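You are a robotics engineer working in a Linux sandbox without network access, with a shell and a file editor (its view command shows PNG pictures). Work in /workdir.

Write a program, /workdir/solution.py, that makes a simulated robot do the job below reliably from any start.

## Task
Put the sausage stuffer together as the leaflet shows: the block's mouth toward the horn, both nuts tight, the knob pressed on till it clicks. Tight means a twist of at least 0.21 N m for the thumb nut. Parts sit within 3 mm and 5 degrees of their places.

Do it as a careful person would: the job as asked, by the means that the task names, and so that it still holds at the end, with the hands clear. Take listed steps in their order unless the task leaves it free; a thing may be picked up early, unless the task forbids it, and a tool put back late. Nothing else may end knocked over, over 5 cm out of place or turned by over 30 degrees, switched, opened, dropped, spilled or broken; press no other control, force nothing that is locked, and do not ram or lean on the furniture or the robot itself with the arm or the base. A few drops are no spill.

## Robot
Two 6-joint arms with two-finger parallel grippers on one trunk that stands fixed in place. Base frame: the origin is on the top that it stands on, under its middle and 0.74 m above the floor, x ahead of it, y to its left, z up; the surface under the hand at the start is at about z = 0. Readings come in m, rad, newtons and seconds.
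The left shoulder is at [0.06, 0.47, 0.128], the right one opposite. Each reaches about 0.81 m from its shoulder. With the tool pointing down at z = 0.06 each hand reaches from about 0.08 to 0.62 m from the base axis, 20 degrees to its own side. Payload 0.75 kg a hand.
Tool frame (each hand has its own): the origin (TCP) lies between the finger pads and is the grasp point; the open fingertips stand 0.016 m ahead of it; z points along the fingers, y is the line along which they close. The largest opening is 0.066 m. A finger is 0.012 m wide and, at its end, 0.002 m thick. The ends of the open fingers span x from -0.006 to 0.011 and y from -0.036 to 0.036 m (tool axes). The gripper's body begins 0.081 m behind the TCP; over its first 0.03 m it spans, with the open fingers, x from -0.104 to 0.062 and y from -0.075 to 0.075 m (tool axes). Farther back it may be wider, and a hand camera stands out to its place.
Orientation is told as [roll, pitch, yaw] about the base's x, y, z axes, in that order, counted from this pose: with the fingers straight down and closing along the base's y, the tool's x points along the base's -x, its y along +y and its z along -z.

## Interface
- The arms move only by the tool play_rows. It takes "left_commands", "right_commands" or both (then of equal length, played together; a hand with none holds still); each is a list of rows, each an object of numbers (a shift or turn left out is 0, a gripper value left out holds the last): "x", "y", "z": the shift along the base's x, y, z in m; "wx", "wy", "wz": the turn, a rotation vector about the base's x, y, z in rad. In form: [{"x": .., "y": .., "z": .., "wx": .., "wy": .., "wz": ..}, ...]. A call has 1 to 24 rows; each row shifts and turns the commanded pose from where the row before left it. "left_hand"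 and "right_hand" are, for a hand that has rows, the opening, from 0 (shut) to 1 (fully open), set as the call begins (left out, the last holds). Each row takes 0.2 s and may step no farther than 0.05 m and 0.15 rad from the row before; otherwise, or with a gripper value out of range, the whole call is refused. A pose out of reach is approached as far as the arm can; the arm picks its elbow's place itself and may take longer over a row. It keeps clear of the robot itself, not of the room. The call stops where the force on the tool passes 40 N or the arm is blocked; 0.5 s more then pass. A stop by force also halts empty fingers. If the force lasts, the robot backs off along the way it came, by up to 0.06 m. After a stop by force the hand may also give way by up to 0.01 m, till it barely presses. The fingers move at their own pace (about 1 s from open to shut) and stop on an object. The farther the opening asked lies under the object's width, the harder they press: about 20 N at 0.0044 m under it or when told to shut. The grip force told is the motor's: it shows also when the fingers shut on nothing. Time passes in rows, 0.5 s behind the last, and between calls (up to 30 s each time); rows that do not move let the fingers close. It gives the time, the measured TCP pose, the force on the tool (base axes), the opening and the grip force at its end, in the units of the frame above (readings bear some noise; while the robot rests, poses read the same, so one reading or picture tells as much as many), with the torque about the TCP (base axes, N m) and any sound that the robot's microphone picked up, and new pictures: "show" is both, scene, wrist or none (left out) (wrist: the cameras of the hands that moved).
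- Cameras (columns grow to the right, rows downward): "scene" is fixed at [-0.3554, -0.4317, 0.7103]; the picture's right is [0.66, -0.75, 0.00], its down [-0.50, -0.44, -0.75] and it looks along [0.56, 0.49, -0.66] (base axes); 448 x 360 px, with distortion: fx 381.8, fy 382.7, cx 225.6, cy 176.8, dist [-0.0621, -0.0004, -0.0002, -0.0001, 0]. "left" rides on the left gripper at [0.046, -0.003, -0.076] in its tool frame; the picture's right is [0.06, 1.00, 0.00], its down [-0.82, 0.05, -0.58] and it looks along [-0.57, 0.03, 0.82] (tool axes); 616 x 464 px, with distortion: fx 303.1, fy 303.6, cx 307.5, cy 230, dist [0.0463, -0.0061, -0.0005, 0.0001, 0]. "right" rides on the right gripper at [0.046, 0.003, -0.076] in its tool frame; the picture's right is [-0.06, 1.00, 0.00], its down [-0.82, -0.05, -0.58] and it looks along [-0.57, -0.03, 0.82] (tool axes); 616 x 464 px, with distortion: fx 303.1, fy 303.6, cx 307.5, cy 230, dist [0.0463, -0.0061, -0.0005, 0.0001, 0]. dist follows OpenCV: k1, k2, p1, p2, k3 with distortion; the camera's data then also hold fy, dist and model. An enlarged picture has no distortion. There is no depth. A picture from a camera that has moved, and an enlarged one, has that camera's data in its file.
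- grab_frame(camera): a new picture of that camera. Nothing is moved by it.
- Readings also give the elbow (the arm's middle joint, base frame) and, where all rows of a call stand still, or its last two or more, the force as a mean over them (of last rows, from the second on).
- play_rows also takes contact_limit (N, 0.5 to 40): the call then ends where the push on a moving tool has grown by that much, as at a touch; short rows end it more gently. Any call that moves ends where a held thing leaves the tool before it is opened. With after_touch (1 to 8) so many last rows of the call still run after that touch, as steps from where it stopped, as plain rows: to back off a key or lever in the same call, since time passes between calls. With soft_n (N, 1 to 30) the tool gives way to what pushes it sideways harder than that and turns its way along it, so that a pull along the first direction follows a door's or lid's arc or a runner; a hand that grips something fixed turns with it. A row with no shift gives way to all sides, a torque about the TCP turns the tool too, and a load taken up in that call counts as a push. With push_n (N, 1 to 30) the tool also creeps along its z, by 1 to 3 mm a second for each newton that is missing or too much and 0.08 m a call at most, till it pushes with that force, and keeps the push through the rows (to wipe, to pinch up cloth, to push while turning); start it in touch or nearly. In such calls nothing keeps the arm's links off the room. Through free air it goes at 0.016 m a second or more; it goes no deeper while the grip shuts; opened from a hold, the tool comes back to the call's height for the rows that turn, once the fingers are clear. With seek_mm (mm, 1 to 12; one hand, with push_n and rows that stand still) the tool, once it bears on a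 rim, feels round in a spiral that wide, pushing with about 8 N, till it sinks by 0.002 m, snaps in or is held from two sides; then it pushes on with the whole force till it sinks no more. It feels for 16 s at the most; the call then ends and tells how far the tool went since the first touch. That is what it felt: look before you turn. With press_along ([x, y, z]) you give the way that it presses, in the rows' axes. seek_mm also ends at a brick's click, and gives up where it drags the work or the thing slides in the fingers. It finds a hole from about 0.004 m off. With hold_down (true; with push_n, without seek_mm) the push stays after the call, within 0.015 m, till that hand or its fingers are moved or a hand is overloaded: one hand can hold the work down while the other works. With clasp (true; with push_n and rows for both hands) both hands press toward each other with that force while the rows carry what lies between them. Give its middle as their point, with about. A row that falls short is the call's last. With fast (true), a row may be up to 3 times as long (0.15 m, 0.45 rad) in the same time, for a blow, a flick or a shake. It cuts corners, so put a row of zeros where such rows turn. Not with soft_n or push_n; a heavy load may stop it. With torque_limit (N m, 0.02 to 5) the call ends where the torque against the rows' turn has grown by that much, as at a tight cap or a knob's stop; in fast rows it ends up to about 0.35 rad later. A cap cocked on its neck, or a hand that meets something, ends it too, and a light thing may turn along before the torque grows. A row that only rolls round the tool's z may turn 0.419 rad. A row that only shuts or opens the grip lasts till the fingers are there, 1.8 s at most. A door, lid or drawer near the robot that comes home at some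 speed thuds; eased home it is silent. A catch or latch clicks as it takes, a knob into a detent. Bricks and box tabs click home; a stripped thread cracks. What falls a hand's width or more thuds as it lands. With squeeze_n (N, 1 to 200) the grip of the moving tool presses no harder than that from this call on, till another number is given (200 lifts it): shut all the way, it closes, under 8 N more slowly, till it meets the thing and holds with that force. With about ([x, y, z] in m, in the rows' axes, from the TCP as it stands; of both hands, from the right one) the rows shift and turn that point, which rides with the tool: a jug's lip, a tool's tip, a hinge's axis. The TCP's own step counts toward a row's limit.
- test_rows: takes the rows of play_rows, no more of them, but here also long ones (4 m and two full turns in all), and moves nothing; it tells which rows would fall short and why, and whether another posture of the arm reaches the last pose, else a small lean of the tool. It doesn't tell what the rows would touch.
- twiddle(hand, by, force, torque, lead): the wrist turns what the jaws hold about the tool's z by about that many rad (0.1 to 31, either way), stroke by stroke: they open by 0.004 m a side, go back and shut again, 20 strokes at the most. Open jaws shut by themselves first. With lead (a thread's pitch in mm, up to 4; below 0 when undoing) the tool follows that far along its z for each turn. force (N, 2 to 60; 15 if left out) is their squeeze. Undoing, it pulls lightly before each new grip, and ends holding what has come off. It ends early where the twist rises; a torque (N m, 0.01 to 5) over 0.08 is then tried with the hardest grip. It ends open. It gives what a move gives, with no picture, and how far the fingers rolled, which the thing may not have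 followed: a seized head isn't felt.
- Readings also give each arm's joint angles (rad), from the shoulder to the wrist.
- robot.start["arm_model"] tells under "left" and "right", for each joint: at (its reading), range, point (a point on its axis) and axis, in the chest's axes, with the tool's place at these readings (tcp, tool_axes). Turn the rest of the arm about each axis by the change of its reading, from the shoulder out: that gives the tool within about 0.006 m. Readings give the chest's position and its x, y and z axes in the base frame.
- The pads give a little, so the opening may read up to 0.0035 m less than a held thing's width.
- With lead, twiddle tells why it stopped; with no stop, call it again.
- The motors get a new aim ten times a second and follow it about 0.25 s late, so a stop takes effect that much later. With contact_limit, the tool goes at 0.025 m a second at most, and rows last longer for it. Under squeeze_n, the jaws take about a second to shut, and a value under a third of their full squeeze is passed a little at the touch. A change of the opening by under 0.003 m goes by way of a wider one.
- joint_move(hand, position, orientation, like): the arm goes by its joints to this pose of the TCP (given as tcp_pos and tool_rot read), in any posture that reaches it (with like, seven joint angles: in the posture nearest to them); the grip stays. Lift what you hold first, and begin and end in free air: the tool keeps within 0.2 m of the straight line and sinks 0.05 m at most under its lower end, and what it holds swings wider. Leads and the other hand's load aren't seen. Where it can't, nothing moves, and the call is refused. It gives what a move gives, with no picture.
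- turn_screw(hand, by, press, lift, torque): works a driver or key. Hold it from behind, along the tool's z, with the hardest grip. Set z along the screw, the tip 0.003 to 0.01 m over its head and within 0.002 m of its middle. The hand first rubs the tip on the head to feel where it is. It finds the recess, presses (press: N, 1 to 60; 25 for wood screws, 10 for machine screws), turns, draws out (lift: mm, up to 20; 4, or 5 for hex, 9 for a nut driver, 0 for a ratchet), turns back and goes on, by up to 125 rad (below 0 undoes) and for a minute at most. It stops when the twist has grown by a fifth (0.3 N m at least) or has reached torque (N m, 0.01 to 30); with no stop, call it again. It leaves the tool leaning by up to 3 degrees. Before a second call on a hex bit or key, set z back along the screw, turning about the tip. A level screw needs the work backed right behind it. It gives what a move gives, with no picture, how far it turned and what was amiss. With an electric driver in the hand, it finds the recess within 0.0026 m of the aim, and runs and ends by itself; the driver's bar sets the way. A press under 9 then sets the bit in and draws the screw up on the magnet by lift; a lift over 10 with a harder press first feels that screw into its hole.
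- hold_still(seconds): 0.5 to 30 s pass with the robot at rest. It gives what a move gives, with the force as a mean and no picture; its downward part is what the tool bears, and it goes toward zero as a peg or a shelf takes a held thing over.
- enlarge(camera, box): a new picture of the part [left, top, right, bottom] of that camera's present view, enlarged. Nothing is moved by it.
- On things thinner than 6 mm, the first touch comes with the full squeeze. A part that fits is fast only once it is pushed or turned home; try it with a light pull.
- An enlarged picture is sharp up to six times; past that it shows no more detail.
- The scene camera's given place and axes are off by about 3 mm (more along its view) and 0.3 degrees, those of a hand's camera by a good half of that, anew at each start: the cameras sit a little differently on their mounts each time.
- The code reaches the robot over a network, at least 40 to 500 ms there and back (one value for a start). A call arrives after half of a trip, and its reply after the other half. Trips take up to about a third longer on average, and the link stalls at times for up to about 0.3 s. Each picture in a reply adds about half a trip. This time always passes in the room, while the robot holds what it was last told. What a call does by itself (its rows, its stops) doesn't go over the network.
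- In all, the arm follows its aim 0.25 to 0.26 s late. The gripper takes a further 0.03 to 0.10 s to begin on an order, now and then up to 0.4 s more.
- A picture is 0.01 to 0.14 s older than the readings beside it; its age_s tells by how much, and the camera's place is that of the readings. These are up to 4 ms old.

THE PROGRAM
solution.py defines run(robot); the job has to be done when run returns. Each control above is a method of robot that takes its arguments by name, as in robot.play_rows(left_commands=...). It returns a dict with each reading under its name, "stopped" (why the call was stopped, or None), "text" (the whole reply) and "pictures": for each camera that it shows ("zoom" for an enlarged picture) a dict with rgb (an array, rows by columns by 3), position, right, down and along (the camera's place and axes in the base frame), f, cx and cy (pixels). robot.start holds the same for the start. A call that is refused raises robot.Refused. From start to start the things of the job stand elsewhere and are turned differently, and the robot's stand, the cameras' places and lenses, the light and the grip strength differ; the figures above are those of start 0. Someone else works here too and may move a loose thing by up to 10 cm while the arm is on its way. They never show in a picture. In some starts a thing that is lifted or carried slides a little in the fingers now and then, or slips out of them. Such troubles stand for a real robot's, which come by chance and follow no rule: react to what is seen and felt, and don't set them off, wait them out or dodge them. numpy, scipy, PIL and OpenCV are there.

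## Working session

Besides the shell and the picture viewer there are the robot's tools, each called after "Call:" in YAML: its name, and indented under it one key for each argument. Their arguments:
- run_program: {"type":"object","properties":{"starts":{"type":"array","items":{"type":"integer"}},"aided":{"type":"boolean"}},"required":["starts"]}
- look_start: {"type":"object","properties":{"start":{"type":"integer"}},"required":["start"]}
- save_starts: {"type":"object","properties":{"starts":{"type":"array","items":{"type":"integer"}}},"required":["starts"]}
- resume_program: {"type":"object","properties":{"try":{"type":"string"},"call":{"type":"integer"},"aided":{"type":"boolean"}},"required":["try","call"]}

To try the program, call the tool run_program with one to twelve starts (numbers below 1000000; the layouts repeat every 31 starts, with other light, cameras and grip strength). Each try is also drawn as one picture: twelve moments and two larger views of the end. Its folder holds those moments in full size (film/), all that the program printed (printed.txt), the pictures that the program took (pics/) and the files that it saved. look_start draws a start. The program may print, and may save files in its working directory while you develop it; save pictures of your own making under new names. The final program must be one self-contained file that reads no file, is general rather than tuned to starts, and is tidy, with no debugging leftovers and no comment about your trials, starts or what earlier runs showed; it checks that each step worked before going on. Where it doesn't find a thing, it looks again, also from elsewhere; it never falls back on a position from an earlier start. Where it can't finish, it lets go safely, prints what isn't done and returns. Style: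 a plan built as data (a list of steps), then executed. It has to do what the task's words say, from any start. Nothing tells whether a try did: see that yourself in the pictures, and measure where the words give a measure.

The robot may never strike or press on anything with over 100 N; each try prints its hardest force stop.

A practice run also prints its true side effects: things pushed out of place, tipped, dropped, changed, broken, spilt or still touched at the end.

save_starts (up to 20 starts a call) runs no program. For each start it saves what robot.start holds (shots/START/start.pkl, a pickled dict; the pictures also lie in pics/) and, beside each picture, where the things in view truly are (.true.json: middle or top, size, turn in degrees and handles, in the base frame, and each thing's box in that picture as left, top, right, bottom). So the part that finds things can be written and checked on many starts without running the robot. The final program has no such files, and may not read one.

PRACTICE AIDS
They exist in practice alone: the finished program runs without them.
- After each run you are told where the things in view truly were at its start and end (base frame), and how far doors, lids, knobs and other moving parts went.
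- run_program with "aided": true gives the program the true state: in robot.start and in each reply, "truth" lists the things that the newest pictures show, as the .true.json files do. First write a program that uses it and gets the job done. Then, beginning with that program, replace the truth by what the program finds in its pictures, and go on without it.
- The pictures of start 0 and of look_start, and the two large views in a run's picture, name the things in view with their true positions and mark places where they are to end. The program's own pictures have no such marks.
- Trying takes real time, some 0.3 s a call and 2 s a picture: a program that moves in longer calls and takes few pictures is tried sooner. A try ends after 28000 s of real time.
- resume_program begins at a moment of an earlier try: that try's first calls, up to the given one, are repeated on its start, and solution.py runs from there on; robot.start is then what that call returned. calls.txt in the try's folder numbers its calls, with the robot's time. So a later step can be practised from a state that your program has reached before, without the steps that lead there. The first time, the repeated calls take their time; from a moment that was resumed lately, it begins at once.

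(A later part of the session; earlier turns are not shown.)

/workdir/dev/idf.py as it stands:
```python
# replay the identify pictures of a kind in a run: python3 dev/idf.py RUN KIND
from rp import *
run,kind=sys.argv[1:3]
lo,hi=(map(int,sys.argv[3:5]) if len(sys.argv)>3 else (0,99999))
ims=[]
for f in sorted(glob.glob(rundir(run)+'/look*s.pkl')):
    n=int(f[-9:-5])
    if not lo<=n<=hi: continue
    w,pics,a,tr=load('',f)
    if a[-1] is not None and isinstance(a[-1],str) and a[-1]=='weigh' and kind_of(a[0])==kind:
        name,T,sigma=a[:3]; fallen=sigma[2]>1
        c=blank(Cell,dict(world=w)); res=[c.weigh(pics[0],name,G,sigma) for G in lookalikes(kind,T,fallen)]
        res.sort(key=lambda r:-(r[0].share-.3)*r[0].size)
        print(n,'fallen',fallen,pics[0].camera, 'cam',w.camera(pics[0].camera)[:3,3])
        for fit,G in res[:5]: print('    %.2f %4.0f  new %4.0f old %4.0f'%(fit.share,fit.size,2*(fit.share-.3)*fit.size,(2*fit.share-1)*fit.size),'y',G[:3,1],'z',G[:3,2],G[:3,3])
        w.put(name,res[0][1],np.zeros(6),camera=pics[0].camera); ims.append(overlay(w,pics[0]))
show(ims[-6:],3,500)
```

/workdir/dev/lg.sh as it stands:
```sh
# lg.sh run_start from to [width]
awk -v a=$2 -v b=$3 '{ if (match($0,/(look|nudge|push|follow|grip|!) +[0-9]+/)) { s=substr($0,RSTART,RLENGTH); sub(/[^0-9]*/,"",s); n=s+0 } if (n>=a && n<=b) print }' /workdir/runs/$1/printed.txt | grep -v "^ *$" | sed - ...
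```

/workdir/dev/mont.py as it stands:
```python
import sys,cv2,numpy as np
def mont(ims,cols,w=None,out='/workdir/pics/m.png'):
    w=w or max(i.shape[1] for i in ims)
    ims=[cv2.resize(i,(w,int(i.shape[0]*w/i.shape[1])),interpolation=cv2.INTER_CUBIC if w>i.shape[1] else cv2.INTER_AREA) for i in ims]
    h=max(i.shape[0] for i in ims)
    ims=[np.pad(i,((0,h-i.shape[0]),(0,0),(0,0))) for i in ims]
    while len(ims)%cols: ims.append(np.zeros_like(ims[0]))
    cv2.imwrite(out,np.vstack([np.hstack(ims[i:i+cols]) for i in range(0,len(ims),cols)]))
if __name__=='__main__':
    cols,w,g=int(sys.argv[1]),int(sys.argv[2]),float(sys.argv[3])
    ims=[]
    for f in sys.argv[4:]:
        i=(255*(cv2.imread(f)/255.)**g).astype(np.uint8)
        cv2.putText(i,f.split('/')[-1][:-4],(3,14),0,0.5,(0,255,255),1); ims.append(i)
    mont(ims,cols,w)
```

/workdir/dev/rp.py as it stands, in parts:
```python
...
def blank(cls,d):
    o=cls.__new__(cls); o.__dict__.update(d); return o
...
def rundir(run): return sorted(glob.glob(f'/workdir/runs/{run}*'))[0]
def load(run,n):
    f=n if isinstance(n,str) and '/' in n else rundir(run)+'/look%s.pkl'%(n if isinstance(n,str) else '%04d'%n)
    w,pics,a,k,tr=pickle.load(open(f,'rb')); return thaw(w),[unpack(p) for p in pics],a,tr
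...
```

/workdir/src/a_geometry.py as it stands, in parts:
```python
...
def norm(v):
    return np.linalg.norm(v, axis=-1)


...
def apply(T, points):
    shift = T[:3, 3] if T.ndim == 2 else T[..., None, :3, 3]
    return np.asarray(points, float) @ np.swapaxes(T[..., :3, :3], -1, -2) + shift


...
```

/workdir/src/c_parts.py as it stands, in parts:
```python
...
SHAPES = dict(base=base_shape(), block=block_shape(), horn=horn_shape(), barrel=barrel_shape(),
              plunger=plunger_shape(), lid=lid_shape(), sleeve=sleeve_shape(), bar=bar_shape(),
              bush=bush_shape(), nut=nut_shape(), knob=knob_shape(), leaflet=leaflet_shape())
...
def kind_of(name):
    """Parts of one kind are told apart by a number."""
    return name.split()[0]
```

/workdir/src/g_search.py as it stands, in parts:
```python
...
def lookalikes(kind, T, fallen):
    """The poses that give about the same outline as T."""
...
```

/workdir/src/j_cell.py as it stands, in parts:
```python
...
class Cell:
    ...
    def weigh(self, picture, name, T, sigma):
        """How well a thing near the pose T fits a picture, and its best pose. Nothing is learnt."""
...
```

```bash
cd /workdir && cat src/h_room.py src/i_arm.py
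```

```text
from g_search import *
# ---------------------------------------------------------------------------------------------
# Free space: clearance, routes, grasps and viewpoints
# ---------------------------------------------------------------------------------------------


class Trouble(Exception):
    """Something did not go as it should."""


class NoRoom(Trouble):
    """A move could not be planned, and nothing has moved."""


class Room:
    """The free space of one hand with a given opening and with whatever it holds."""
    GUARD = 8

    def __init__(self, world, hand, opening=None, floor=None, ignore=None):
        self.world, self.hand, self.chain = world, hand, world.chains[hand]
        held, other = world.held(hand), OTHER[hand]
        opening = world.width[hand] if opening is None else opening
        floor = world.floor if floor is None else floor
        points = [PALM.skin] + [FINGERS[side].skin + side * opening / 2 * Y for side in (-1, 1)]
        if held:
            points.append(apply(inverse(world.pose(hand)) @ world.pose(held), world.things[held].shape.skin))
        points = np.vstack(points)
        cell = np.unique(points // 30, axis=0, return_inverse=True)[1].ravel()
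        sizes = np.bincount(cell)
        self.clusters = np.array([np.resize(points[cell == i], (sizes.max(), 3)) for i in range(len(sizes))])
        self.centres = self.clusters.mean(1)
        self.radii = norm(self.clusters - self.centres[:, None]).max(1)
        bodies = [body for body in world.bodies() if body[0] not in (held, ignore)]
        bodies += [(None, TRUNK, np.eye(4)), (None, TABLE, pose(floor * Z))]
        bodies += world.limbs(other) + world.fingers(other)
        self.obstacles = [(shape, inverse(T), self.GUARD * (name == other)) for name, shape, T in bodies]

    def distances(self, poses, obstacles, limit):
        _, joints, _ = self.chain.links(self.chain.solve(poses))
        along = np.linspace(0, 1, 10)[:, None]
        forearm = joints[:, [2]] * (1 - along) + joints[:, [4]] * along
        centres = np.hstack([apply(poses, self.centres), forearm])
        gaps = np.full((len(poses), len(obstacles)), float(limit))
        for column, (shape, to_own, margin) in zip(gaps.T, obstacles):
            rough = shape.distance(apply(to_own, centres.reshape(-1, 3))).reshape(len(poses), -1) - margin
            np.minimum(column, rough[:, len(self.radii):].min(1) - LIMB_RADIUS, out=column)
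            row, cluster = np.nonzero(rough[:, :len(self.radii)] - self.radii < limit)
            if len(row):
                fine = shape.distance(apply(to_own @ poses[row], self.clusters[cluster]).reshape(-1, 3)) - margin
                np.minimum.at(column, row, fine.reshape(len(row), -1).min(1))
            if len(row) and len(shape.pins):
                balls = apply(inverse(to_own @ poses), shape.pins[:, :3]).reshape(-1, 3)
                np.minimum(column, (PALM.distance(balls).reshape(len(poses), -1) - shape.pins[:, 3]).min(1), out=column)
        return gaps

    def gaps(self, poses, limit):
        """For each tool pose (rows) the gap to each obstacle, up to a limit. The robot guards a
        margin around its own body, going by its readings and not by the true pose."""
        read = self.chain.forward(self.world.angles_for(self.hand, poses))
        return np.hstack([self.distances(poses, self.obstacles, limit),
                          self.distances(read, [(TRUNK, np.eye(4), self.GUARD)], limit)])

    def cost(self, poses, wanted=12):
        """What speaks against each tool pose: narrow gaps, joints near their ends, a twisted wrist."""
        flat = poses.reshape(-1, 4, 4)
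        q = self.world.angles_for(self.hand, flat)
        margin, cost = self.chain.margin(q), np.full(len(flat), np.inf)
        able = (margin > .04) & (flat[:, 2, 2] < 0)
        if able.any():
            gaps = self.gaps(flat[able], wanted)
            cost[able] = (20 * (1 - gaps / wanted) ** 2 + 2.5 * np.maximum(6 - gaps, 0) ** 2).sum(1)
        cost += 100 * np.maximum(.25 - margin, 0) ** 2 + .1 * np.abs(q[:, [3, 5]]).sum(1)
        return cost.reshape(poses.shape[:-2])

    def path(self, start, end, vias=()):
        """Closely spaced tool poses by way of some points. The tool turns between the first and
        the last of these, keeping what it holds upright as far as the wrist can bend."""
        corners = np.array([start[:3, 3], *vias, end[:3, 3]])
        first, last = self.chain.solve(start), self.chain.solve(end)
        legs = norm(np.diff(corners, axis=0)) + .01
        turning = np.r_[0, legs[1:-1], 0] if len(vias) else legs
        turning = turning / turning.sum()
        marks = np.r_[0, np.cumsum(np.hypot(legs, 130 * np.abs(last - first)[3:].max() * turning))]
        at = spaced(0, marks[-1], 9)
        share = np.interp(at, marks, np.r_[0, np.cumsum(turning)])[:, None]
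        poses = self.chain.forward(first + share * (last - first))
        up = start[2, :3] + share * (end[2, :3] - start[2, :3])
        poses = pose(turn=swing(dot(poses[:, :3, :3], up[:, None]), Z)) @ poses
        poses[:, :3, 3] = np.transpose([np.interp(at, marks, column) for column in corners.T])
        for _ in range(4):
            q = self.chain.solve(poses)
            q[:, 4] -= .55 * np.maximum(q[:, 4] - max(self.chain.limits[4, 1] - .15, first[4], last[4]), 0)
            poses[:, :3, :3] = self.chain.forward(q)[:, :3, :3]
        return poses

    def route(self, end, wanted=22):
        """A short path with room to spare from where the tool is, and the least gap at each pose."""
        start, rng = self.world.pose(self.hand), np.random.default_rng(0)
        a, b = start[:3, 3], end[:3, 3]
        options = [[]]
        for _ in range(400):
            top = max(a[2], b[2]) + 220 * rng.uniform() ** 2
            near, far = (p + (top - p[2]) * min(1, rng.uniform(0, 1.4)) * Z for p in (a, b))
            middle = near + rng.uniform(.2, .8) * (far - near) + 90 * rng.uniform() * rng.normal(size=3)
            options.append([near, np.r_[middle[:2], top], far])
        lengths = [norm(np.diff([a, *vias, b], axis=0)).sum() for vias in options]
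        least = np.minimum(self.gaps(np.array([start, end]), 7).min(0) - 1.5, 5)
        best, found, patience = np.inf, None, np.inf
        for i in np.argsort(lengths):
            if lengths[i] > best - 60 or patience < 0:
                break
            poses = self.path(start, end, options[i])
            q = self.world.angles_for(self.hand, poses)
            margin = self.chain.margin(q)
            if margin.min() < min(.02, margin[0] - .01) or np.abs(np.diff(q, axis=0)).max() > 1:
                continue
            patience -= 1
            if (self.gaps(poses[::4], 5) < least).any():
                continue
            gaps = self.gaps(poses, wanted)
            cost = lengths[i] + 100 * ((1 - gaps / wanted) ** 2).sum()
            if cost < best and (gaps >= least).all():
                best, found, patience = cost, (poses, gaps.min(1)), 40
        if found is None:
            raise NoRoom(f'the {self.hand} hand has no free way')
        return found

    def viewpoint(self, target, distance, azimuth, slope, roll):
        """A free tool pose whose camera sees the target from about the given place. The azimuth is
        that of the line of sight, the slope is counted from straight down."""
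        changes = np.array(list(itertools.product((0, 1, 2, 3), (0, 1, -1, 2, -2), (0, 1, -1, 2, -2),
                                                  (0, 1, -1, 2, -2, 4, -4))))
        distances, azimuths, slopes, rolls = ([distance, azimuth, slope, roll] + changes * [25, .25, .15, .4]).T
        poses = (pose(target) @ turned(Z, azimuths) @ turned(Y, np.pi - slopes) @ turned(Z, rolls)
                 @ pose(np.outer(-distances, Z), SIGHT * Y) @ pose(-self.world.mounts[self.hand][:3, 3]))
        cost = 3 * self.cost(poses, 22) + dot(changes, changes)
        if cost.min() > 100:
            raise NoRoom(f'the {self.hand} hand has no place to look from')
        return poses[cost.argmin()]


# The angle between the tool's axis and the line of sight that passes clear of the open fingers.
SIGHT = 18 * DEG
# The point of the tool that bears on a held thing.
PAD = np.array([3, 0, 10])


class Grip(NamedTuple):
    """How a kind of thing may be held: its width there, the opening before, points of the thing
    for the pads, and in degrees the tool's greatest tilt and its headings. The spare points and
    tilt are for tight places."""
    width: float
    opening: float
    points: list
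    tilt: int = 45
    headings: tuple = (0,)
    spare_points: list = []
    spare_tilt: int = 150


GRIPS = dict(block=Grip(46, 63, [(0, y, z) for z in (19, 25) for y in (0, -8, 8)], 50, (90, 270), [(0, 0, 11)]),
             horn=Grip(17, 36, [(0, -33, -1)], 30, (90, 270), [(0, y, -1) for y in (-23, -44, -74)]),
             barrel=Grip(3, 24, [(0, 36.6, 87)], 10, (0, 180), spare_tilt=30),
             plunger=Grip(12, 38, [(0, 0, z) for z in (100, 120, 140)], spare_points=[(0, 0, 75)]),
             lid=Grip(31.2, 52, [(0, 0, 21)]),
             sleeve=Grip(17.7, 38, [(0, 0, 50)], 55, spare_points=[(0, 0, 33)]),
             bar=Grip(33.6, 52, [(0, 0, z) for z in (7, 9)], spare_points=[(x, 0, 8) for x in (-44, -22, 22, 44)]),
             bush=Grip(29.8, 48, [(0, 0, z) for z in (20, 13)]),
             nut=Grip(31.4, 50, [(0, 0, z) for z in (13, 8)]),
             knob=Grip(43.7, 62, [(0, 0, 28)]))


class Grasp(NamedTuple):
    """The tool's pose on a thing, the opening before, the index of the goal chosen and the thing's
    turn there. If the thing is only to be put down elsewhere, spot is its pose there."""
    tool: np.ndarray
    opening: float
    goal: int
    spin: float
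    spot: np.ndarray = None


def backed(T, distance):
    return T @ pose(-distance * Z)


def floor_under(shape, T):
    return np.clip(lowest(shape, T), 0, BOARD)


def hold_styles(kind, tight):
    """The tool's poses on a kind of thing. In a tight place it may be taken from any side."""
    grip = GRIPS[kind]
    tilts = range(-grip.spare_tilt, grip.spare_tilt + 1, 10) if tight else range(-grip.tilt, grip.tilt + 1, 5)
    tools = np.array([pose(point, heading * DEG * Z) @ DOWN @ turned(Y, tilt * DEG) @ pose(-PAD) for point, heading, tilt
                      in itertools.product(grip.points + tight * grip.spare_points, grip.headings, tilts)])
    return np.vstack([tools, turned(Z, np.pi / 2) @ tools]) if tight and kind == 'block' else tools


def choose_grasps(world, hand, name, T, goals, top, tight, tried):
    """The cost and the best goals and turns of the hold with most room, both at the thing's pose T
    and on the way down from the height top to a goal. Holds like those already tried are shunned."""
    shape, grip = world.things[name].shape, GRIPS[kind_of(name)]
    spins = np.arange(0, 359 * DEG, shape.period or 15 * DEG)
    tools = turned(Z, spins) @ hold_styles(kind_of(name), tight)[:, None]
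    opening = grip.width + 9 if tight else grip.opening
    room = Room(world, hand, opening, floor_under(shape, T) - 3 * tight)
    taken = T @ tools
    taking = room.cost(taken) + room.cost(backed(taken, 40)) + 8 * (1 + taken[..., 2, 2])
    for old in tried:
        taking += 40 * np.exp(-(((taken - old) / [.4, .4, .4, 20]) ** 2).sum((-2, -1)))
    promising = taking.min(1) < min(taking.min() + 80, 150)
    if not promising.any():
        return np.inf, []
    tools, taking = tools[promising], taking[promising]
    room = Room(world, hand, grip.width + 10, BOARD - 3 * tight, name)
    put, heights = goals[:, None, None] @ tools, top - goals[:, None, None, 2, 3]
    putting = sum(room.cost(lifted(put, share * heights)) for share in (0, .6, 1)) + room.cost(backed(put, 35))
    putting += 8 * (1 + put[..., 2, 2]) + .3 * (heights.max() - heights)
    total = taking.min(1) + putting.min((0, 2))
    style = total.argmin()
    best = taking[style].argmin()
    change = world.angles_for(hand, put[:, style]) - world.angles_for(hand, T @ tools[style, best])
    costs = putting[:, style] + .3 * np.abs(change).sum(-1)
    return total[style], [Grasp(tools[style, best], opening, goal, spins[spin] - spins[best])
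                          for (goal, spin), cost in sorted(np.ndenumerate(costs), key=lambda item: item[1])[:8]
                          if cost < costs.min() + 40]
from h_room import *
# ---------------------------------------------------------------------------------------------
# Moving an arm whose joints are soft and stick
# ---------------------------------------------------------------------------------------------

FULLY_OPEN = 66.


class Arm:
    """Friction holds a joint until its aim leads it by some slack, which grows with its load; the
    load also lets it sag. What this leaves unexplained is learnt from each move as a bias."""
    SLACK = np.array([2.5, 3.65, 6.1, 2, 2.6, 1.6]) / 1000
    DRAG = np.array([0, 1.4, .15, 0, 1.4, 0]) / 1000
    SAG = np.array([0, 2.67, 2.5, 11.9, 7, 0]) / 1000

    def __init__(self, robot, world, hand):
        self.robot, self.world, self.hand, self.chain = robot, world, hand, world.chains[hand]
        self.reply, self.heard, self.bias = robot.start, '', np.zeros(6)
        self.aim, self.aim_known = self.resting_aim(), False

    @property
    def q(self):
        return self.world.q[self.hand]

    @property
    def pose(self):
        return self.world.pose(self.hand)

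    @property
    def width(self):
        return self.world.width[self.hand]

    def call(self, control, aim, **arguments):
        """Use a control that ends at an aim; tells whether it got there without being stopped."""
        self.reply = getattr(self.robot, control)(**arguments)
        self.world.note(self.reply)
        arrived = not self.reply['stopped'] and 'out of reach' not in self.reply['text']
        self.aim = aim if arrived else self.resting_aim()
        self.aim_known &= arrived
        self.heard += str(self.reply.get('heard', ''))
        name = self.world.held(self.hand)
        if name and self.width < self.world.things[name].least_width:
            self.world.lose(name, fallen=True)
            raise Trouble(f'the {name} has slipped out of the fingers')
        return arrived

    def reset_aim(self):
        """Rows only shift the robot's aim. A small move by the joints sets it to a known pose."""
        T = lifted(self.chain.forward(self.aim), 4)
        with contextlib.suppress(self.robot.Refused):
            if self.call('joint_move', self.chain.solve(T), hand=self.hand, position=(T[:3, 3] / 1000).tolist(),
                         orientation=Rotation.from_matrix((T @ DOWN)[:3, :3]).as_euler('xyz').tolist()):
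                self.bias, self.aim_known = np.zeros(6), True

    def rows(self, aims):
        poses = self.chain.forward(np.vstack([self.aim, *aims]))
        steps = [difference(b, a) / [1000, 1000, 1000, 1, 1, 1] for a, b in zip(poses, poses[1:])]
        return {self.hand + '_commands': [dict(zip(('x', 'y', 'z', 'wx', 'wy', 'wz'), step.tolist()))
                                          for step in steps]}

    def play(self, aims, opening=None, **options):
        """Send joint aims as rows; tells whether all were played."""
        if len(aims) > 24:
            return self.play(aims[:24], opening, **options) and self.play(aims[24:], opening, **options)
        if opening is not None:
            options[self.hand + '_hand'] = min(1., opening / FULLY_OPEN)
        return self.call('play_rows', aims[-1], **self.rows(aims), **options)

    def can_reach(self, T):
        """Whether the robot would go straight to a tool pose; it keeps clear of its own body."""
        return 'short' not in self.robot.test_rows(**self.rows([self.world.angles_for(self.hand, T)]))['text']

    def lead(self, q, way):
        """By how much the aim leads joints that come to q turning this way (-1 to 1)."""
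        load = self.world.load(self.hand, q)
        return way * (self.SLACK + self.DRAG * np.abs(load)) - self.SAG * load + self.bias

    def resting_aim(self):
        return self.q + self.lead(self.q, 0)

    def expected(self, aims):
        """Where the joints come to rest after these aims if nothing is in the way."""
        q = self.q
        for aim in aims:
            q = np.clip(q, aim - self.lead(aim, 1), aim - self.lead(aim, -1))
        return q

    def learn(self, expected):
        self.bias = .9 * (self.bias + .55 * (expected - self.q))

    def grip(self, opening, **options):
        self.play([self.aim], opening, **options)

    def relax(self):
        """Stop pushing on whatever the hand touches."""
        self.play([self.resting_aim()])

    def follow(self, poses, strides, opening=None):
        """Go along closely spaced poses, by at most the stride there, in mm, for each row."""
        q = self.world.angles_for(self.hand, poses)
        steps = np.array([difference(b, a) for a, b in zip(poses, poses[1:])])
        rows = np.r_[0, np.cumsum(np.max([norm(steps[:, :3]) / strides, norm(steps[:, 3:]) / .135,
                                          np.abs(np.diff(q, axis=0)).max(1) / .17], axis=0) + 1e-6)]
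        marks = np.linspace(0, max(rows[-1] - .35, .7 * rows[-1]), int(rows[-1] + .65) + 1)
        goals = np.transpose([np.interp(np.r_[marks, rows[-1]], rows, joint) for joint in q.T])
        aims, way = [], np.zeros(6)
        for goal, step in zip(goals[1:], np.diff(goals, axis=0)):
            way = np.clip(way + step / .002, -1, 1)
            self.bias = self.bias * np.exp(-.02 - .6 * norm(step))
            aims.append(goal + self.lead(goal, way))
        aims = self.within_reach(aims + aims[-1:])
        expected = self.expected(aims)
        if not self.play(aims, opening):
            raise Trouble(f'the {self.hand} hand was stopped on its way')
        self.learn(expected)

    def within_reach(self, aims):
        """The aims, with more put between wherever a step is too long for one row."""
        out = []
        for start, end in zip([self.aim] + aims, aims):
            step = difference(*self.chain.forward(np.array([end, start])))
            out += list(np.linspace(start, end, int(max(norm(step[:3]) / 48, norm(step[3:]) / .148)) + 2)[1:])
        return out

    def travel(self, T, opening=None):
        """Go to a tool pose by a route that keeps clear of everything."""
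        poses, gaps = Room(self.world, self.hand, max(self.width, opening or 0)).route(T)
        self.follow(poses, np.clip(1.6 * np.minimum(gaps[1:], gaps[:-1]), 9, 36), opening)

    def slide(self, T, stride=14, opening=None):
        """Go straight to a tool pose nearby."""
        shares = np.linspace(0, 1, 8)[:, None]
        self.follow(moved(self.pose, shares * difference(T, self.pose)), stride, opening)

    def nudge(self, T, rows=1, free=True):
        """One small step. Unless the way is known to be free, a step that falls far short is put
        down to a touch and teaches nothing."""
        goal, step = self.world.angles_for(self.hand, T), difference(T, self.pose)[:3]
        aim = goal + self.lead(goal, np.clip((goal - self.q) / .0015, -1, 1))
        expected = self.expected([aim])
        played = self.play(self.within_reach(list(np.linspace(self.aim, aim, rows + 1)[1:])))
        if played and (free or difference(T, self.pose)[:3] @ step < .3 * step @ step):
            self.learn(expected)

    def settle(self, T, point=PAD, tolerance=.6, tries=5):
        """Nudge until a point, given in tool axes, is where it would be at the tool pose T."""
        for attempt in range(tries):
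            error = apply(T, point) - apply(self.pose, point)
            if (norm(error * [1, 1, .35]) < tolerance * (1 + .15 * attempt)
                    and norm(difference(T, self.pose)[3:]) < .012):
                break
            self.nudge(T)

    def roll(self, end, stride=.4, **options):
        """Turn the last joint alone to an angle about the tool's z; tells whether it got there."""
        aim = np.r_[self.aim[:5], self.chain.side * end]
        return self.play(np.linspace(self.aim, aim, int(norm(aim - self.aim) / stride) + 2)[1:], **options)

    def twist(self, wanted):
        """Roll on by small steps till the torque is as wanted or the fingers begin to walk off what
        they hold. Gives the highest mean of two readings in a row."""
        start, torques = self.pose, [0, 0]
        while len(torques) < 24 and np.mean(torques[-2:]) < wanted and norm(difference(self.pose, start)[:3]) < 2:
            self.play([self.aim + np.r_[np.zeros(5), .05 * self.chain.side]] * 5)
            torques.append(-self.chain.forward(self.q)[:3, 2] @ self.reply[self.hand + '_torque'])
        return np.convolve(torques, [.5, .5]).max()
```

```bash
cd /workdir && rm pics/m.png; R=runs/025_start2; python3 dev/mont.py 3 500 1 $R/ov0581r.jpg $R/ov0587r.jpg $R/ov0587s.jpg $R/ov0587l.jpg $R/ov0616r.jpg $R/ov0616s.jpg; bash dev/lg.sh 025_start2 612 622 170; grep -n -B14 -m1 "sticks 6 mm" $R/printed.txt | cut -c1-190
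```

```text
follow 613 err [-0.9 0.8 -0.4 -0.0 0.1 0.3] w 27.3
seek bush 0.71 [0.0 0.6 -0.3 0.0 -2.3 0.4]
look 616 rls base -,98/10,- lid -,80/22,- barrel -,99/9,- sleeve 1 -,97/38,- bar -,97/69,- bush 73/91,84/80,81/104[0.0 -0.4 -0.8 0.0 0.4 -0.2]
route right 3 gap 12.3 to [240.1 -293.8 52.6]
follow 617 err [-1.2 0.7 -0.8 0.2 0.1 -0.0] w 27.3
follow 618 err [-0.2 0.7 6.4 0.2 0.3 -0.3] w 27.3
grip 620 41.8 42.0 0.2
follow 621 err [-0.2 0.9 -2.5 0.0 0.2 0.4] w 42.0
look 622 s base 71/66 lid 42/5 block 96/2 horn 44/14 barrel 79/18 plunger 92/9 sleeve 1 95/5 sleeve 2 92/3 bar 82/43
route right 36 gap -157.2 to [300.5 -270.3 258.7]
1080-      push  926 z 191.9 err [2.6 0.6 11.8] F [-0.6 -10.1 13.3] w 27.3
1081-    lowered, left 10.0
1082-    seek bush 0.86 [0.0 -0.1 -0.1 0.1 -0.2 -0.0]
1083-    look 929 rls base 91/13,96/41,82/55 lid -,78/68,73/20 nut 1 -,19/24,- barrel -,54/28,99/19 plunger 92/57,85/55,91/40 sleeve 1 -,99/41,- sleeve 2 -,91/17,90/19 bar 83/94,98/192,93/10
1084-      push  930 z 191.9 err [1.0 -0.8 9.1] F [-3.4 -20.3 7.1] w 27.3
1085-      push  931 z 191.8 err [1.3 0.5 11.7] F [-0.6 -12.9 13.1] w 26.9
1086-    lowered, left 10.0
1087-    seek bush 0.81 [0.1 -0.6 -0.2 -1.6 -0.1 -0.0]
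1088-    look 934 rls base 89/9,96/42,79/52 lid -,79/69,78/19 nut 1 -,17/23,- barrel -,53/29,99/18 plunger 98/57,91/56,85/41 sleeve 1 -,99/41,- sleeve 2 -,91/17,89/19 bar 81/90,99/190,94/104
1089-      push  935 z 191.4 err [0.9 2.8 9.0] F [-0.7 1.9 9.0] w 26.9
1090-      push  936 z 191.2 err [0.9 2.7 11.6] F [1.1 0.9 11.2] w 26.9
1091-    lowered, left 9.8
1092-    seek bush 0.85 [-0.1 -0.4 0.2 -0.8 -0.1 0.0]
1093-    look 939 rls base 94/9,96/42,80/55 lid -,77/66,85/18 nut 1 -,17/26,- barrel -,56/30,99/19 plunger 96/56,92/54,92/40 sleeve 1 -,99/41,- sleeve 2 -,91/19,89/19 bar 82/81,99/190,94/104
1094:fit bush: the bush sticks 6 mm above its seat
```

View /workdir/pics/m.png

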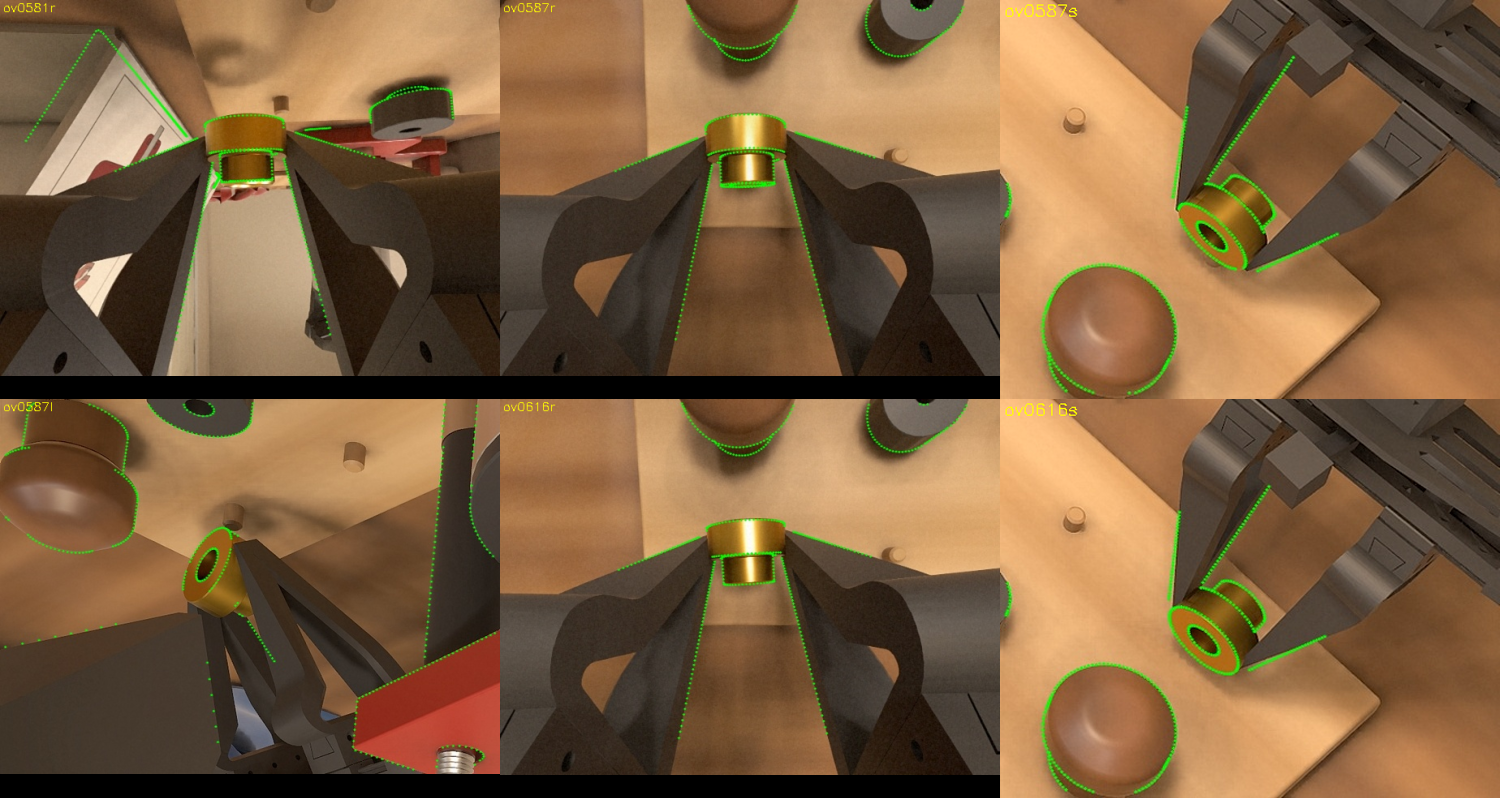

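```bash
cd /workdir && bash dev/lg.sh 025_start13 940 1030 150 | grep -v -E "^(follow|route)" | head -60; cd dev; python3 idf.py 025_start13 knob 940 990 | grep -v "^   " 
```

```text
grip 942 55.7 55.7 0.0
look 943 s base 89/145 lid 66/15 block 30/13 horn 78/51 barrel 81/45 plunger 87/24 sleeve 2 99/10 bar 62/61 bush 92/36 nut 1 90/46 nut 2 81/36
seek knob 0.04 [0.0 0.0 0.0 0.0 0.0 0.0]
look 946 rls base 86/92,92/9,37/2 lid 82/12,-,58/28 block 59/11,-,- horn 80/4,-,- barrel 92/33,-,- plunger 80/19,97/26,80/9 sleeve 1 99/33,99/4,- slee
seek knob 0.07 [0.0 0.0 0.0 0.0 0.0 0.0]
look 949 rls base 87/92,71/3,- lid 83/13,-,71/11 block 59/11,-,- horn 76/4,-,- barrel 93/33,-,- plunger 77/22,94/50,94/26 sleeve 1 99/33,-,- sleeve 2 
look 951 r base 90/72 block 0/0 barrel 79/32 bar 57/65 nut 1 83/62
identify False knob [1.0 0.0 0.2 203.9 -367.3 22.1]
look 957 r base 66/69 knob 58/104[-1.0 0.3 -2.3 0.5 -0.1 -0.2]
identify True knob [0.1 1.0 -0.1 229.2 -133.2 21.7]
look 958 s base 79/62 lid 47/5 block 58/4 horn 37/18 barrel 72/16 plunger 70/8 sleeve 1 87/7 sleeve 2 95/3 bar 75/27 bush 89/12 nut 1 85/16 nut 2 78/1
look 961 r base 82/74 barrel 90/34 sleeve 1 99/7 bar 92/32 nut 1 86/69
identify False knob [-1.0 0.2 0.2 188.0 -361.3 22.1]
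identify False knob [-0.0 -1.0 0.2 172.8 -37.7 22.1]
look 971 r base 96/68
identify True knob [0.1 0.9 -0.3 170.9 -122.1 31.2]
look 973 l base 78/94 lid 75/12 block 34/0 horn 98/0 barrel 73/64 plunger 79/23 sleeve 1 99/22 sleeve 2 97/27 bar 87/84 bush 90/30 nut 1 88/34 nut 2 8
RELOCATE 130 [0.0 0.0 28.0] open 52.7 goal 15 [-0.7 -0.7 0.0 171.7 -277.0 31.4] right tries 1
seek knob 0.4 [0.0 -3.6 -3.6 2.4 -0.2 0.0]
look 976 r base 66/110 knob 42/85
press knob: the knob is no longer where it was
grip 978 55.7 55.7 0.1
look 980 s base 88/111 lid 62/15 block 26/13 horn 78/51 barrel 77/45 plunger 87/24 sleeve 1 99/6 sleeve 2 99/10 bar 74/71 bush 94/35 nut 1 92/46 nut 2
seek knob 0.04 [0.0 0.0 0.0 0.0 0.0 0.0]
look 983 rls base 75/106,99/9,59/2 lid -,-,59/28 plunger -,94/26,84/9 sleeve 1 -,99/3,- sleeve 2 -,-,98/19 bar -,94/125,85/65 bush -,75/86,90/67 nut 1
seek knob 0.07 [0.0 0.0 0.0 0.0 0.0 0.0]
look 986 rls base 72/106,75/3,- lid -,-,70/11 plunger -,96/50,95/26 sleeve 2 -,-,97/14 bar -,88/60,84/53 bush -,87/62,88/62 nut 1 -,76/101,- nut 2 -,9
look 989 r base 97/50 lid 86/56 horn 64/6 plunger 97/25 bar 52/114 bush 73/73 nut 1 87/70
look 1004 r base 97/90
identify True knob [0.1 1.0 0.0 231.1 -134.8 18.8]
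look 1005 s base 78/57 block 52/4 horn 36/18 barrel 75/11 sleeve 1 90/3 bar 92/2 knob 18/19
look 1007 r base 77/75 barrel 93/33 sleeve 1 99/7 bar 96/32 nut 1 78/64
look 1017 r base 99/28 bar 98/33 nut 1 76/30 knob 70/98[-0.6 0.1 0.2 0.1 0.1 0.3]
identify True knob [0.1 1.0 -0.3 172.2 -122.2 25.7]
look 1019 l base 72/93 lid 81/12 block 51/1 horn 99/1 barrel 78/72 plunger 82/22 sleeve 1 99/22 sleeve 2 98/27 bar 88/83 bush 92/30 nut 1 84/34 nut 2 
RELOCATE -120 [0.0 0.0 28.0] open 52.7 goal 11 [0.7 0.7 0.0 142.2 -306.5 31.4] right tries 2
seek knob 0.09 [0.0 0.0 0.0 0.0 0.0 0.0]
look 1022 r base 87/143 block 20/14 horn 44/67 barrel 94/59 knob 13/135
press knob: the knob is no longer where it was
grip 1024 55.7 55.7 0.1
look 1025 s base 81/43 lid 67/9 horn 78/50 barrel 99/1 plunger 87/24 sleeve 2 99/9 bar 72/55 bush 92/35 nut 1 93/36 nut 2 82/36
seek knob 0.04 [0.0 0.0 0.0 0.0 0.0 0.0]
look 1028 rls base 89/176,99/9,- lid -,-,65/19 block 21/14,-,- horn 44/70,-,- barrel 96/59,-,- plunger -,95/26,82/9 sleeve 1 99/6,99/4,- sleeve 2 -,-,
seek knob 0.06 [0.0 0.0 0.0 0.0 0.0 0.0]
952 fallen True right cam [227.7 -109.3 339.9]
953 fallen True right cam [227.8 -109.2 339.8]
955 fallen True right cam [158.7 -265.7 309.4]
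957 fallen True right cam [380.0 -127.8 322.8]
962 fallen True right cam [300.8 -53.9 346.2]
963 fallen True right cam [300.7 -54.0 346.3]
964 fallen True right cam [300.7 -54.1 346.4]
966 fallen True right cam [116.9 -266.2 309.9]
968 fallen True right cam [310.9 -92.1 322.9]
971 fallen True right cam [46.5 -15.5 323.2]
990 fallen True right cam [216.2 -20.1 344.0]
```

View /workdir/pics/m.png

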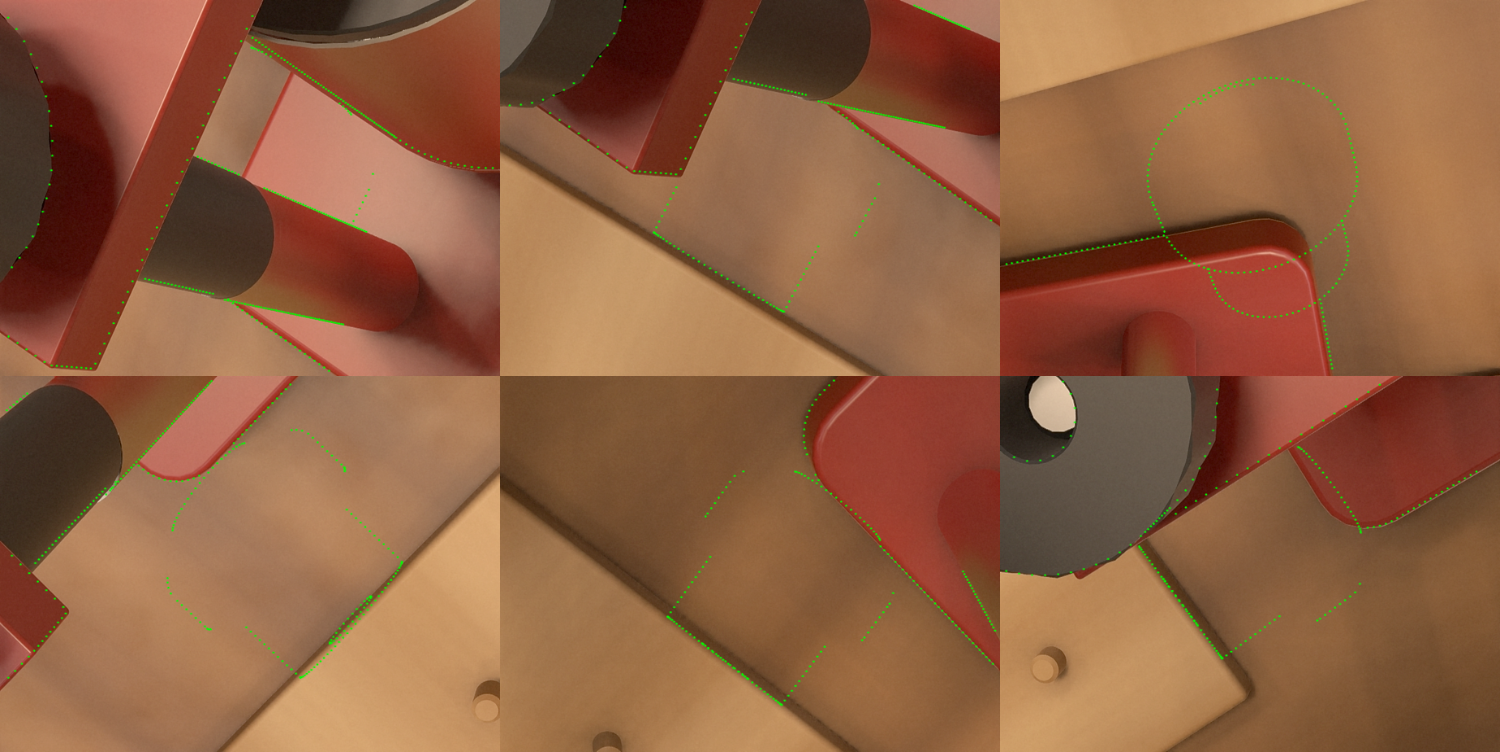

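```bash
cd /workdir/dev && cat truth.py | head -30; cat > ids.py <<'EOF'
from rp import *
for run in sys.argv[1:]:
    last=None; line=''
    for f in sorted(glob.glob(rundir(run)+'/look*s.pkl')):
        n=int(f[-9:-5])
        raw=pickle.load(open(f,'rb')); a=raw[2]
        if not (isinstance(a[-1],str) and a[-1]=='weigh') or a[2][2]<1: continue
        w,pics,a,tr=load('',f); name,T,sigma=a[:3]; kind=kind_of(name)
        if kind=='block': continue
        c=blank(Cell,dict(world=w)); res=[c.weigh(pics[0],name,G,sigma) for G in lookalikes(kind,T,True)]
        fit,G=max(res,key=lambda r:(r[0].share-.3)*r[0].size); m=apply(G,SHAPES[kind].middle)
        if last is None or last[0]!=name or norm(last[1]-m)>25 or n>last[2]+4:
            print(line); line='%s %4d %-8s %s'%(run[-7:],n,name,m.round())
        line+=' %d/%d'%(100*fit.share,fit.size); last=(name,m,n)
    print(line)
EOF
(python3 ids.py 025_start13 025_start2 > /tmp/a.txt &  python3 ids.py 025_start12 025_start6 > /tmp/b.txt; wait); cat /tmp/a.txt /tmp/b.txt | sed 's/\.0//g; s/_\?start//' | awk 'NF>6' | head -150
```

```text
from a_geometry import *
NAMES={'stuffer base':'base','outlet block':'block','stuffing horn':'horn','stuffer barrel':'barrel','plunger':'plunger','barrel lid':'lid','spacer sleeve':'sleeve','cross bar':'bar','guide bush':'bush','thumb nut':'nut','palm knob':'knob','sausage stuffer leaflet':'leaflet'}
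def truth_things(tr):
    out={}
    for o in tr:
        k=NAMES.get(o['name'])
        if not k: continue
        c=np.array(o['centre'])*1000; c[2]=o['foot_top_z'][0]*1000
        T=pose(c,Z*o['yaw']*DEG)
        if k=='base': T=T@pose((0,18.5,0))
        if k=='horn': T=T@pose((0,42.5,13))
        if k=='leaflet': T=T@pose((0,-96.5,0))
        if k in('nut','sleeve'): k+=' 2' if k+' 1' in out else ' 1'
        out[k]=T
    return out
13  181 horn     [52 -182 19] 86/214 75/224
13  248 barrel   [167 275 60] 76/432 80/488
13  279 barrel   [132 183 61] 84/420 84/481
13  336 plunger  [176 124 91] 41/230
13  337 plunger  [485 384 27] 3/98
13  340 plunger  [182 128 96] 69/128 79/335
13  447 sleeve 1 [210 -138 38] 84/117 94/144
13  514 sleeve 2 [199 -114 13] 86/143 93/121
13  582 bar      [134 -129 12] 57/310 48/305 41/314 57/331
13  656 bush     [215 -213 18] 83/143 87/146
13  689 bush     [213 -140 21] 79/141 89/146
13  762 nut 1    [220 -109 15] 80/83 59/111 67/105 55/111
13  800 nut 1    [138 -87 15] 68/108 63/111
13  860 nut 2    [156 -176 22] 66/108 71/110
13  893 nut 2    [150 -146 21] 75/108 76/110
13  952 knob     [224 -367 26] 42/48
13  953 knob     [234 -113 23] 70/94 13/155 59/119
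13  962 knob     [168 -356 25] 37/76
13  963 knob     [173 -57 27] 53/18
13  964 knob     [166 -102 22] 56/64 10/171 34/126 57/104
13  990 knob     [239 -110 17] 58/83 13/168 51/120 9/23 42/104 16/161 56/120
13 1008 knob     [163 -101 25] 61/76 9/172 29/127 47/104 64/81
13 1035 knob     [237 -109 19] 56/83 12/168 52/121 8/27 34/104 12/141 59/119
13 1068 knob     [168 -358 26] 18/103
13 1069 knob     [168 -101 23] 53/52
13 1070 knob     [175 -56 26] 1/10
13 1073 knob     [210 -374 28] 44/180 90/151 92/146
2  152 horn     [-67 -410 17] 47/201
2  153 horn     [62 -142 21] 52/217 48/214 92/188 86/222
2  220 barrel   [114 298 46] 43/113
2  221 barrel   [155 280 49] 28/263
2  222 barrel   [66 333 41] 20/324
2  225 barrel   [348 258 41] 89/195 88/391
2  283 plunger  [189 119 89] 76/228 81/320
2  390 sleeve 1 [248 -137 20] 95/121 89/121
2  403 sleeve 2 [274 -159 15] 86/140 90/140
2  501 bar      [120 -159 15] 76/289 93/312
2  567 bush     [256 -187 19] 81/216 80/223
2  597 bush     [207 -284 18] 88/218 84/188
2  626 bush     [212 -282 18] 85/217 81/215
2  656 bush     [210 -277 18] 84/217 83/214
2  699 bush     [221 -200 19] 86/214 81/223
2  729 bush     [218 -203 18] 84/214 74/224
2  759 bush     [220 -208 18] 84/215 77/223
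2  790 bush     [207 -279 18] 82/218 83/194
2  830 bush     [209 -283 18] 84/217 81/194
2  862 bush     [243 -217 11] 40/197 43/166 47/166 46/187 47/155 31/191 38/220 31/206 30/206 81/178 79/187
2 1063 nut 1    [139 -192 19] 59/105 55/177 57/166 70/175
2 1099 nut 1    [129 -160 21] 71/164 64/169
2 1131 nut 1    [199 -210 17] 73/104 66/167
2 1153 nut 1    [199 -211 20] 62/166 69/167
2 1208 nut 1    [225 -205 21] 64/166 69/167
2 1239 nut 1    [244 -273 20] 82/102 94/109
2 1294 nut 2    [182 -137 17] 82/107 90/109
2 1327 nut 2    [247 12 19] 57/126 62/123
2 1385 knob     [165 -250 28] 92/124 96/166
12  185 horn     [82 -171 15] 71/216 78/225
12  248 barrel   [321 293 40] 81/383 96/261
12  307 plunger  [540 441 27] 14/41
12  308 plunger  [491 350 27] 0/0
12  309 plunger  [316 129 27] 13/297 7/316 32/288
12  320 plunger  [325 270 24] 30/315
12  321 plunger  [312 132 25] 32/302
12  328 plunger  [325 254 29] 55/266 59/339
12  333 lid      [86 323 24] 97/266 89/303
12  440 sleeve 1 [245 -193 9] 48/80 42/87 79/101 86/145
12  506 sleeve 2 [189 -243 13] 45/16
12  507 sleeve 2 [204 -149 38] 32/75
12  508 sleeve 2 [186 -53 35] 36/69
12  511 sleeve 2 [207 -154 35] 34/71
12  512 sleeve 2 [191 -61 35] 11/62
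12  513 sleeve 2 [198 -212 41] 33/77
12  517 sleeve 2 [234 47 13] 0/0 0/0
12  519 sleeve 2 [227 26 35] 0/0
12  523 sleeve 2 [295 -39 35] 0/0 0/0
12  528 sleeve 2 [143 2 35] 0/0
12  529 sleeve 2 [89 25 13] 38/2
12  533 sleeve 2 [223 3 35] 0/0
12  534 sleeve 2 [201 -153 41] 28/64 20/46
12  538 sleeve 2 [-61 415 13] 47/72
12  541 sleeve 2 [324 -492 15] 40/85
12  542 sleeve 2 [195 -216 39] 34/69
12  543 sleeve 2 [405 -450 13] 21/147
12  548 sleeve 2 [367 -454 11] 23/147 20/147
12  550 sleeve 2 [193 -162 36] 24/58
12  557 sleeve 2 [189 -236 38] 30/80
12  564 sleeve 2 [364 -454 10] 27/126 27/128
12  572 sleeve 2 [199 -234 38] 27/88 29/76
12  574 sleeve 2 [202 -172 39] 33/73
12  578 sleeve 2 [368 246 13] 7/88 5/90 4/89
12  584 sleeve 2 [217 -150 10] 31/15
12  585 sleeve 2 [190 -234 41] 32/77
12  586 sleeve 2 [200 -171 37] 25/72
12  598 sleeve 2 [194 -245 13] 39/23
12  599 sleeve 2 [204 -149 39] 31/78
12  600 sleeve 2 [186 -52 43] 40/73
12  603 sleeve 2 [206 -154 34] 35/67
12  604 sleeve 2 [191 -60 35] 12/62
12  605 sleeve 2 [200 -215 35] 38/73
12  609 sleeve 2 [235 47 13] 0/0 0/0
12  611 sleeve 2 [228 26 35] 0/0
12  615 sleeve 2 [295 -39 35] 0/0 0/0
12  620 sleeve 2 [143 3 35] 0/0
12  621 sleeve 2 [88 25 13] 49/2
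12  625 sleeve 2 [222 3 35] 0/0
12  626 sleeve 2 [201 -152 38] 24/74 18/59
12  630 sleeve 2 [-105 543 14] 34/138 34/145
12  632 sleeve 2 [-55 431 13] 6/108
12  635 sleeve 2 [367 -452 12] 24/142
12  636 sleeve 2 [324 -491 12] 42/89
12  637 sleeve 2 [195 -216 37] 30/68
12  642 sleeve 2 [368 -453 12] 19/145 23/147
12  644 sleeve 2 [193 -161 41] 31/60
12  651 sleeve 2 [189 -236 37] 30/86
12  658 sleeve 2 [367 -454 11] 24/122 26/124
12  666 sleeve 2 [199 -234 35] 28/89 29/74
12  668 sleeve 2 [202 -171 31] 38/81
12  672 sleeve 2 [365 246 13] 8/89 8/89 3/88
12  678 sleeve 2 [214 -148 11] 85/16
12  679 sleeve 2 [190 -234 40] 29/75
12  680 sleeve 2 [191 -165 40] 22/53
12  692 sleeve 2 [192 -243 13] 19/21
12  693 sleeve 2 [205 -148 40] 34/77
12  694 sleeve 2 [185 -54 32] 34/67
12  697 sleeve 2 [206 -153 33] 29/67
12  698 sleeve 2 [194 -59 35] 13/62
12  699 sleeve 2 [198 -212 41] 32/76
12  703 sleeve 2 [235 47 13] 0/0 0/0
12  705 sleeve 2 [228 27 35] 0/0
12  709 sleeve 2 [300 -39 35] 0/0 0/0
12  714 sleeve 2 [144 2 35] 0/0
12  718 sleeve 2 [224 2 35] 0/0
12  719 sleeve 2 [200 -151 39] 24/82
12  720 sleeve 2 [229 21 35] 0/0
12  723 sleeve 2 [-120 544 13] 35/116
12  724 sleeve 2 [-59 432 13] 9/121
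12  727 sleeve 2 [367 -451 13] 24/142
12  728 sleeve 2 [324 -490 15] 41/83
12  729 sleeve 2 [197 -216 37] 31/73
12  734 sleeve 2 [368 -453 13] 24/145 20/145
12  736 sleeve 2 [193 -161 39] 31/60
12  743 sleeve 2 [189 -236 38] 30/83
12  750 sleeve 2 [363 -453 12] 27/128 22/120
12  758 sleeve 2 [199 -234 38] 28/88 33/69
12  760 sleeve 2 [190 -61 44] 49/147
12  764 sleeve 2 [367 246 13] 4/89 4/90 5/84
12  770 sleeve 2 [191 -234 38] 31/76
12  771 sleeve 2 [200 -171 38] 25/74
12  772 sleeve 2 [185 -224 41] 28/61
12  784 sleeve 2 [196 -246 5] 27/34
```

```bash
cd /workdir/dev && python3 - <<'EOF'
from rp import *
for run,kinds,lo,hi in (('025_start6',('spacer sleeve','stuffer base'),446,1100),('025_start6',('guide bush',),1233,1700),('025_start12',('spacer sleeve','stuffer base'),495,900)):
    seen=set()
    for f in sorted(glob.glob(rundir(run)+'/look????.pkl')):
        n=int(f[-8:-4])
        if lo<=n<=hi:
            tr=pickle.load(open(f,'rb'))[4]
            for o in (tr if isinstance(tr,list) else tr.get('things',[])):
                if o['name'] in kinds:
                    key=(o['name'],tuple(np.round(o['centre'],2)))
                    if key not in seen: seen.add(key); print(run,n,o['name'],o['centre'],o['foot_top_z'],o.get('yaw'))
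EOF
cd ..; rm pics/m.png; R=runs/025_start6; ls $R/ov04[5-9]*r.jpg $R/ov12[3-9]*r.jpg | tr '\n' ' '; python3 dev/mont.py 3 500 1 $(ls $R/ov04[5-9]*r.jpg | sed -n '2,4p') $(ls $R/ov12[4-9]*r.jpg | sed -n '2,4p')
```

```text
025_start6 449 stuffer base [0.196, 0.043, 0.1] [0.0, 0.199] -81.0
025_start6 449 spacer sleeve [0.235, -0.152, 0.04] [0.01, 0.071] -86.0
025_start6 449 spacer sleeve [0.236, -0.156, 0.101] [0.071, 0.132] -72.0
025_start6 1051 spacer sleeve [0.225, -0.105, 0.015] [-0.003, 0.034] 166.0
025_start6 1051 spacer sleeve [0.174, -0.073, 0.009] [-0.003, 0.021] 23.0
025_start6 1054 spacer sleeve [0.175, -0.073, 0.008] [-0.003, 0.02] 22.0
025_start6 1087 spacer sleeve [0.174, -0.074, 0.034] [0.022, 0.045] 22.0
025_start6 1093 spacer sleeve [0.238, -0.216, 0.051] [0.021, 0.082] -75.0
025_start6 1099 spacer sleeve [0.239, -0.216, 0.04] [0.01, 0.071] -75.0
025_start6 1236 guide bush [0.218, -0.065, 0.013] [-0.005, 0.03] -85.0
025_start12 497 stuffer base [0.16, 0.027, 0.1] [0.0, 0.199] -70.0
025_start12 497 spacer sleeve [0.177, -0.038, 0.024] [0.016, 0.033] -168.0
025_start12 497 spacer sleeve [0.199, -0.026, 0.14] [0.11, 0.171] -41.0
runs/025_start6/ov0452r.jpg runs/025_start6/ov0455r.jpg runs/025_start6/ov0457r.jpg runs/025_start6/ov0462r.jpg runs/025_start6/ov0468r.jpg runs/025_start6/ov0474r.jpg runs/025_start6/ov0480r.jpg runs/025_start6/ov0498r.jpg runs/025_start6/ov1239r.jpg runs/025_start6/ov1242r.jpg runs/025_start6/ov1245r.jpg runs/025_start6/ov1247r.jpg runs/025_start6/ov1252r.jpg runs/025_start6/ov1258r.jpg runs/025_start6/ov1264r.jpg runs/025_start6/ov1270r.jpg runs/025_start6/ov1276r.jpg runs/025_start6/ov1283r.jpg runs/025_start6/ov1289r.jpg runs/025_start6/ov1298r.jpg 
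```

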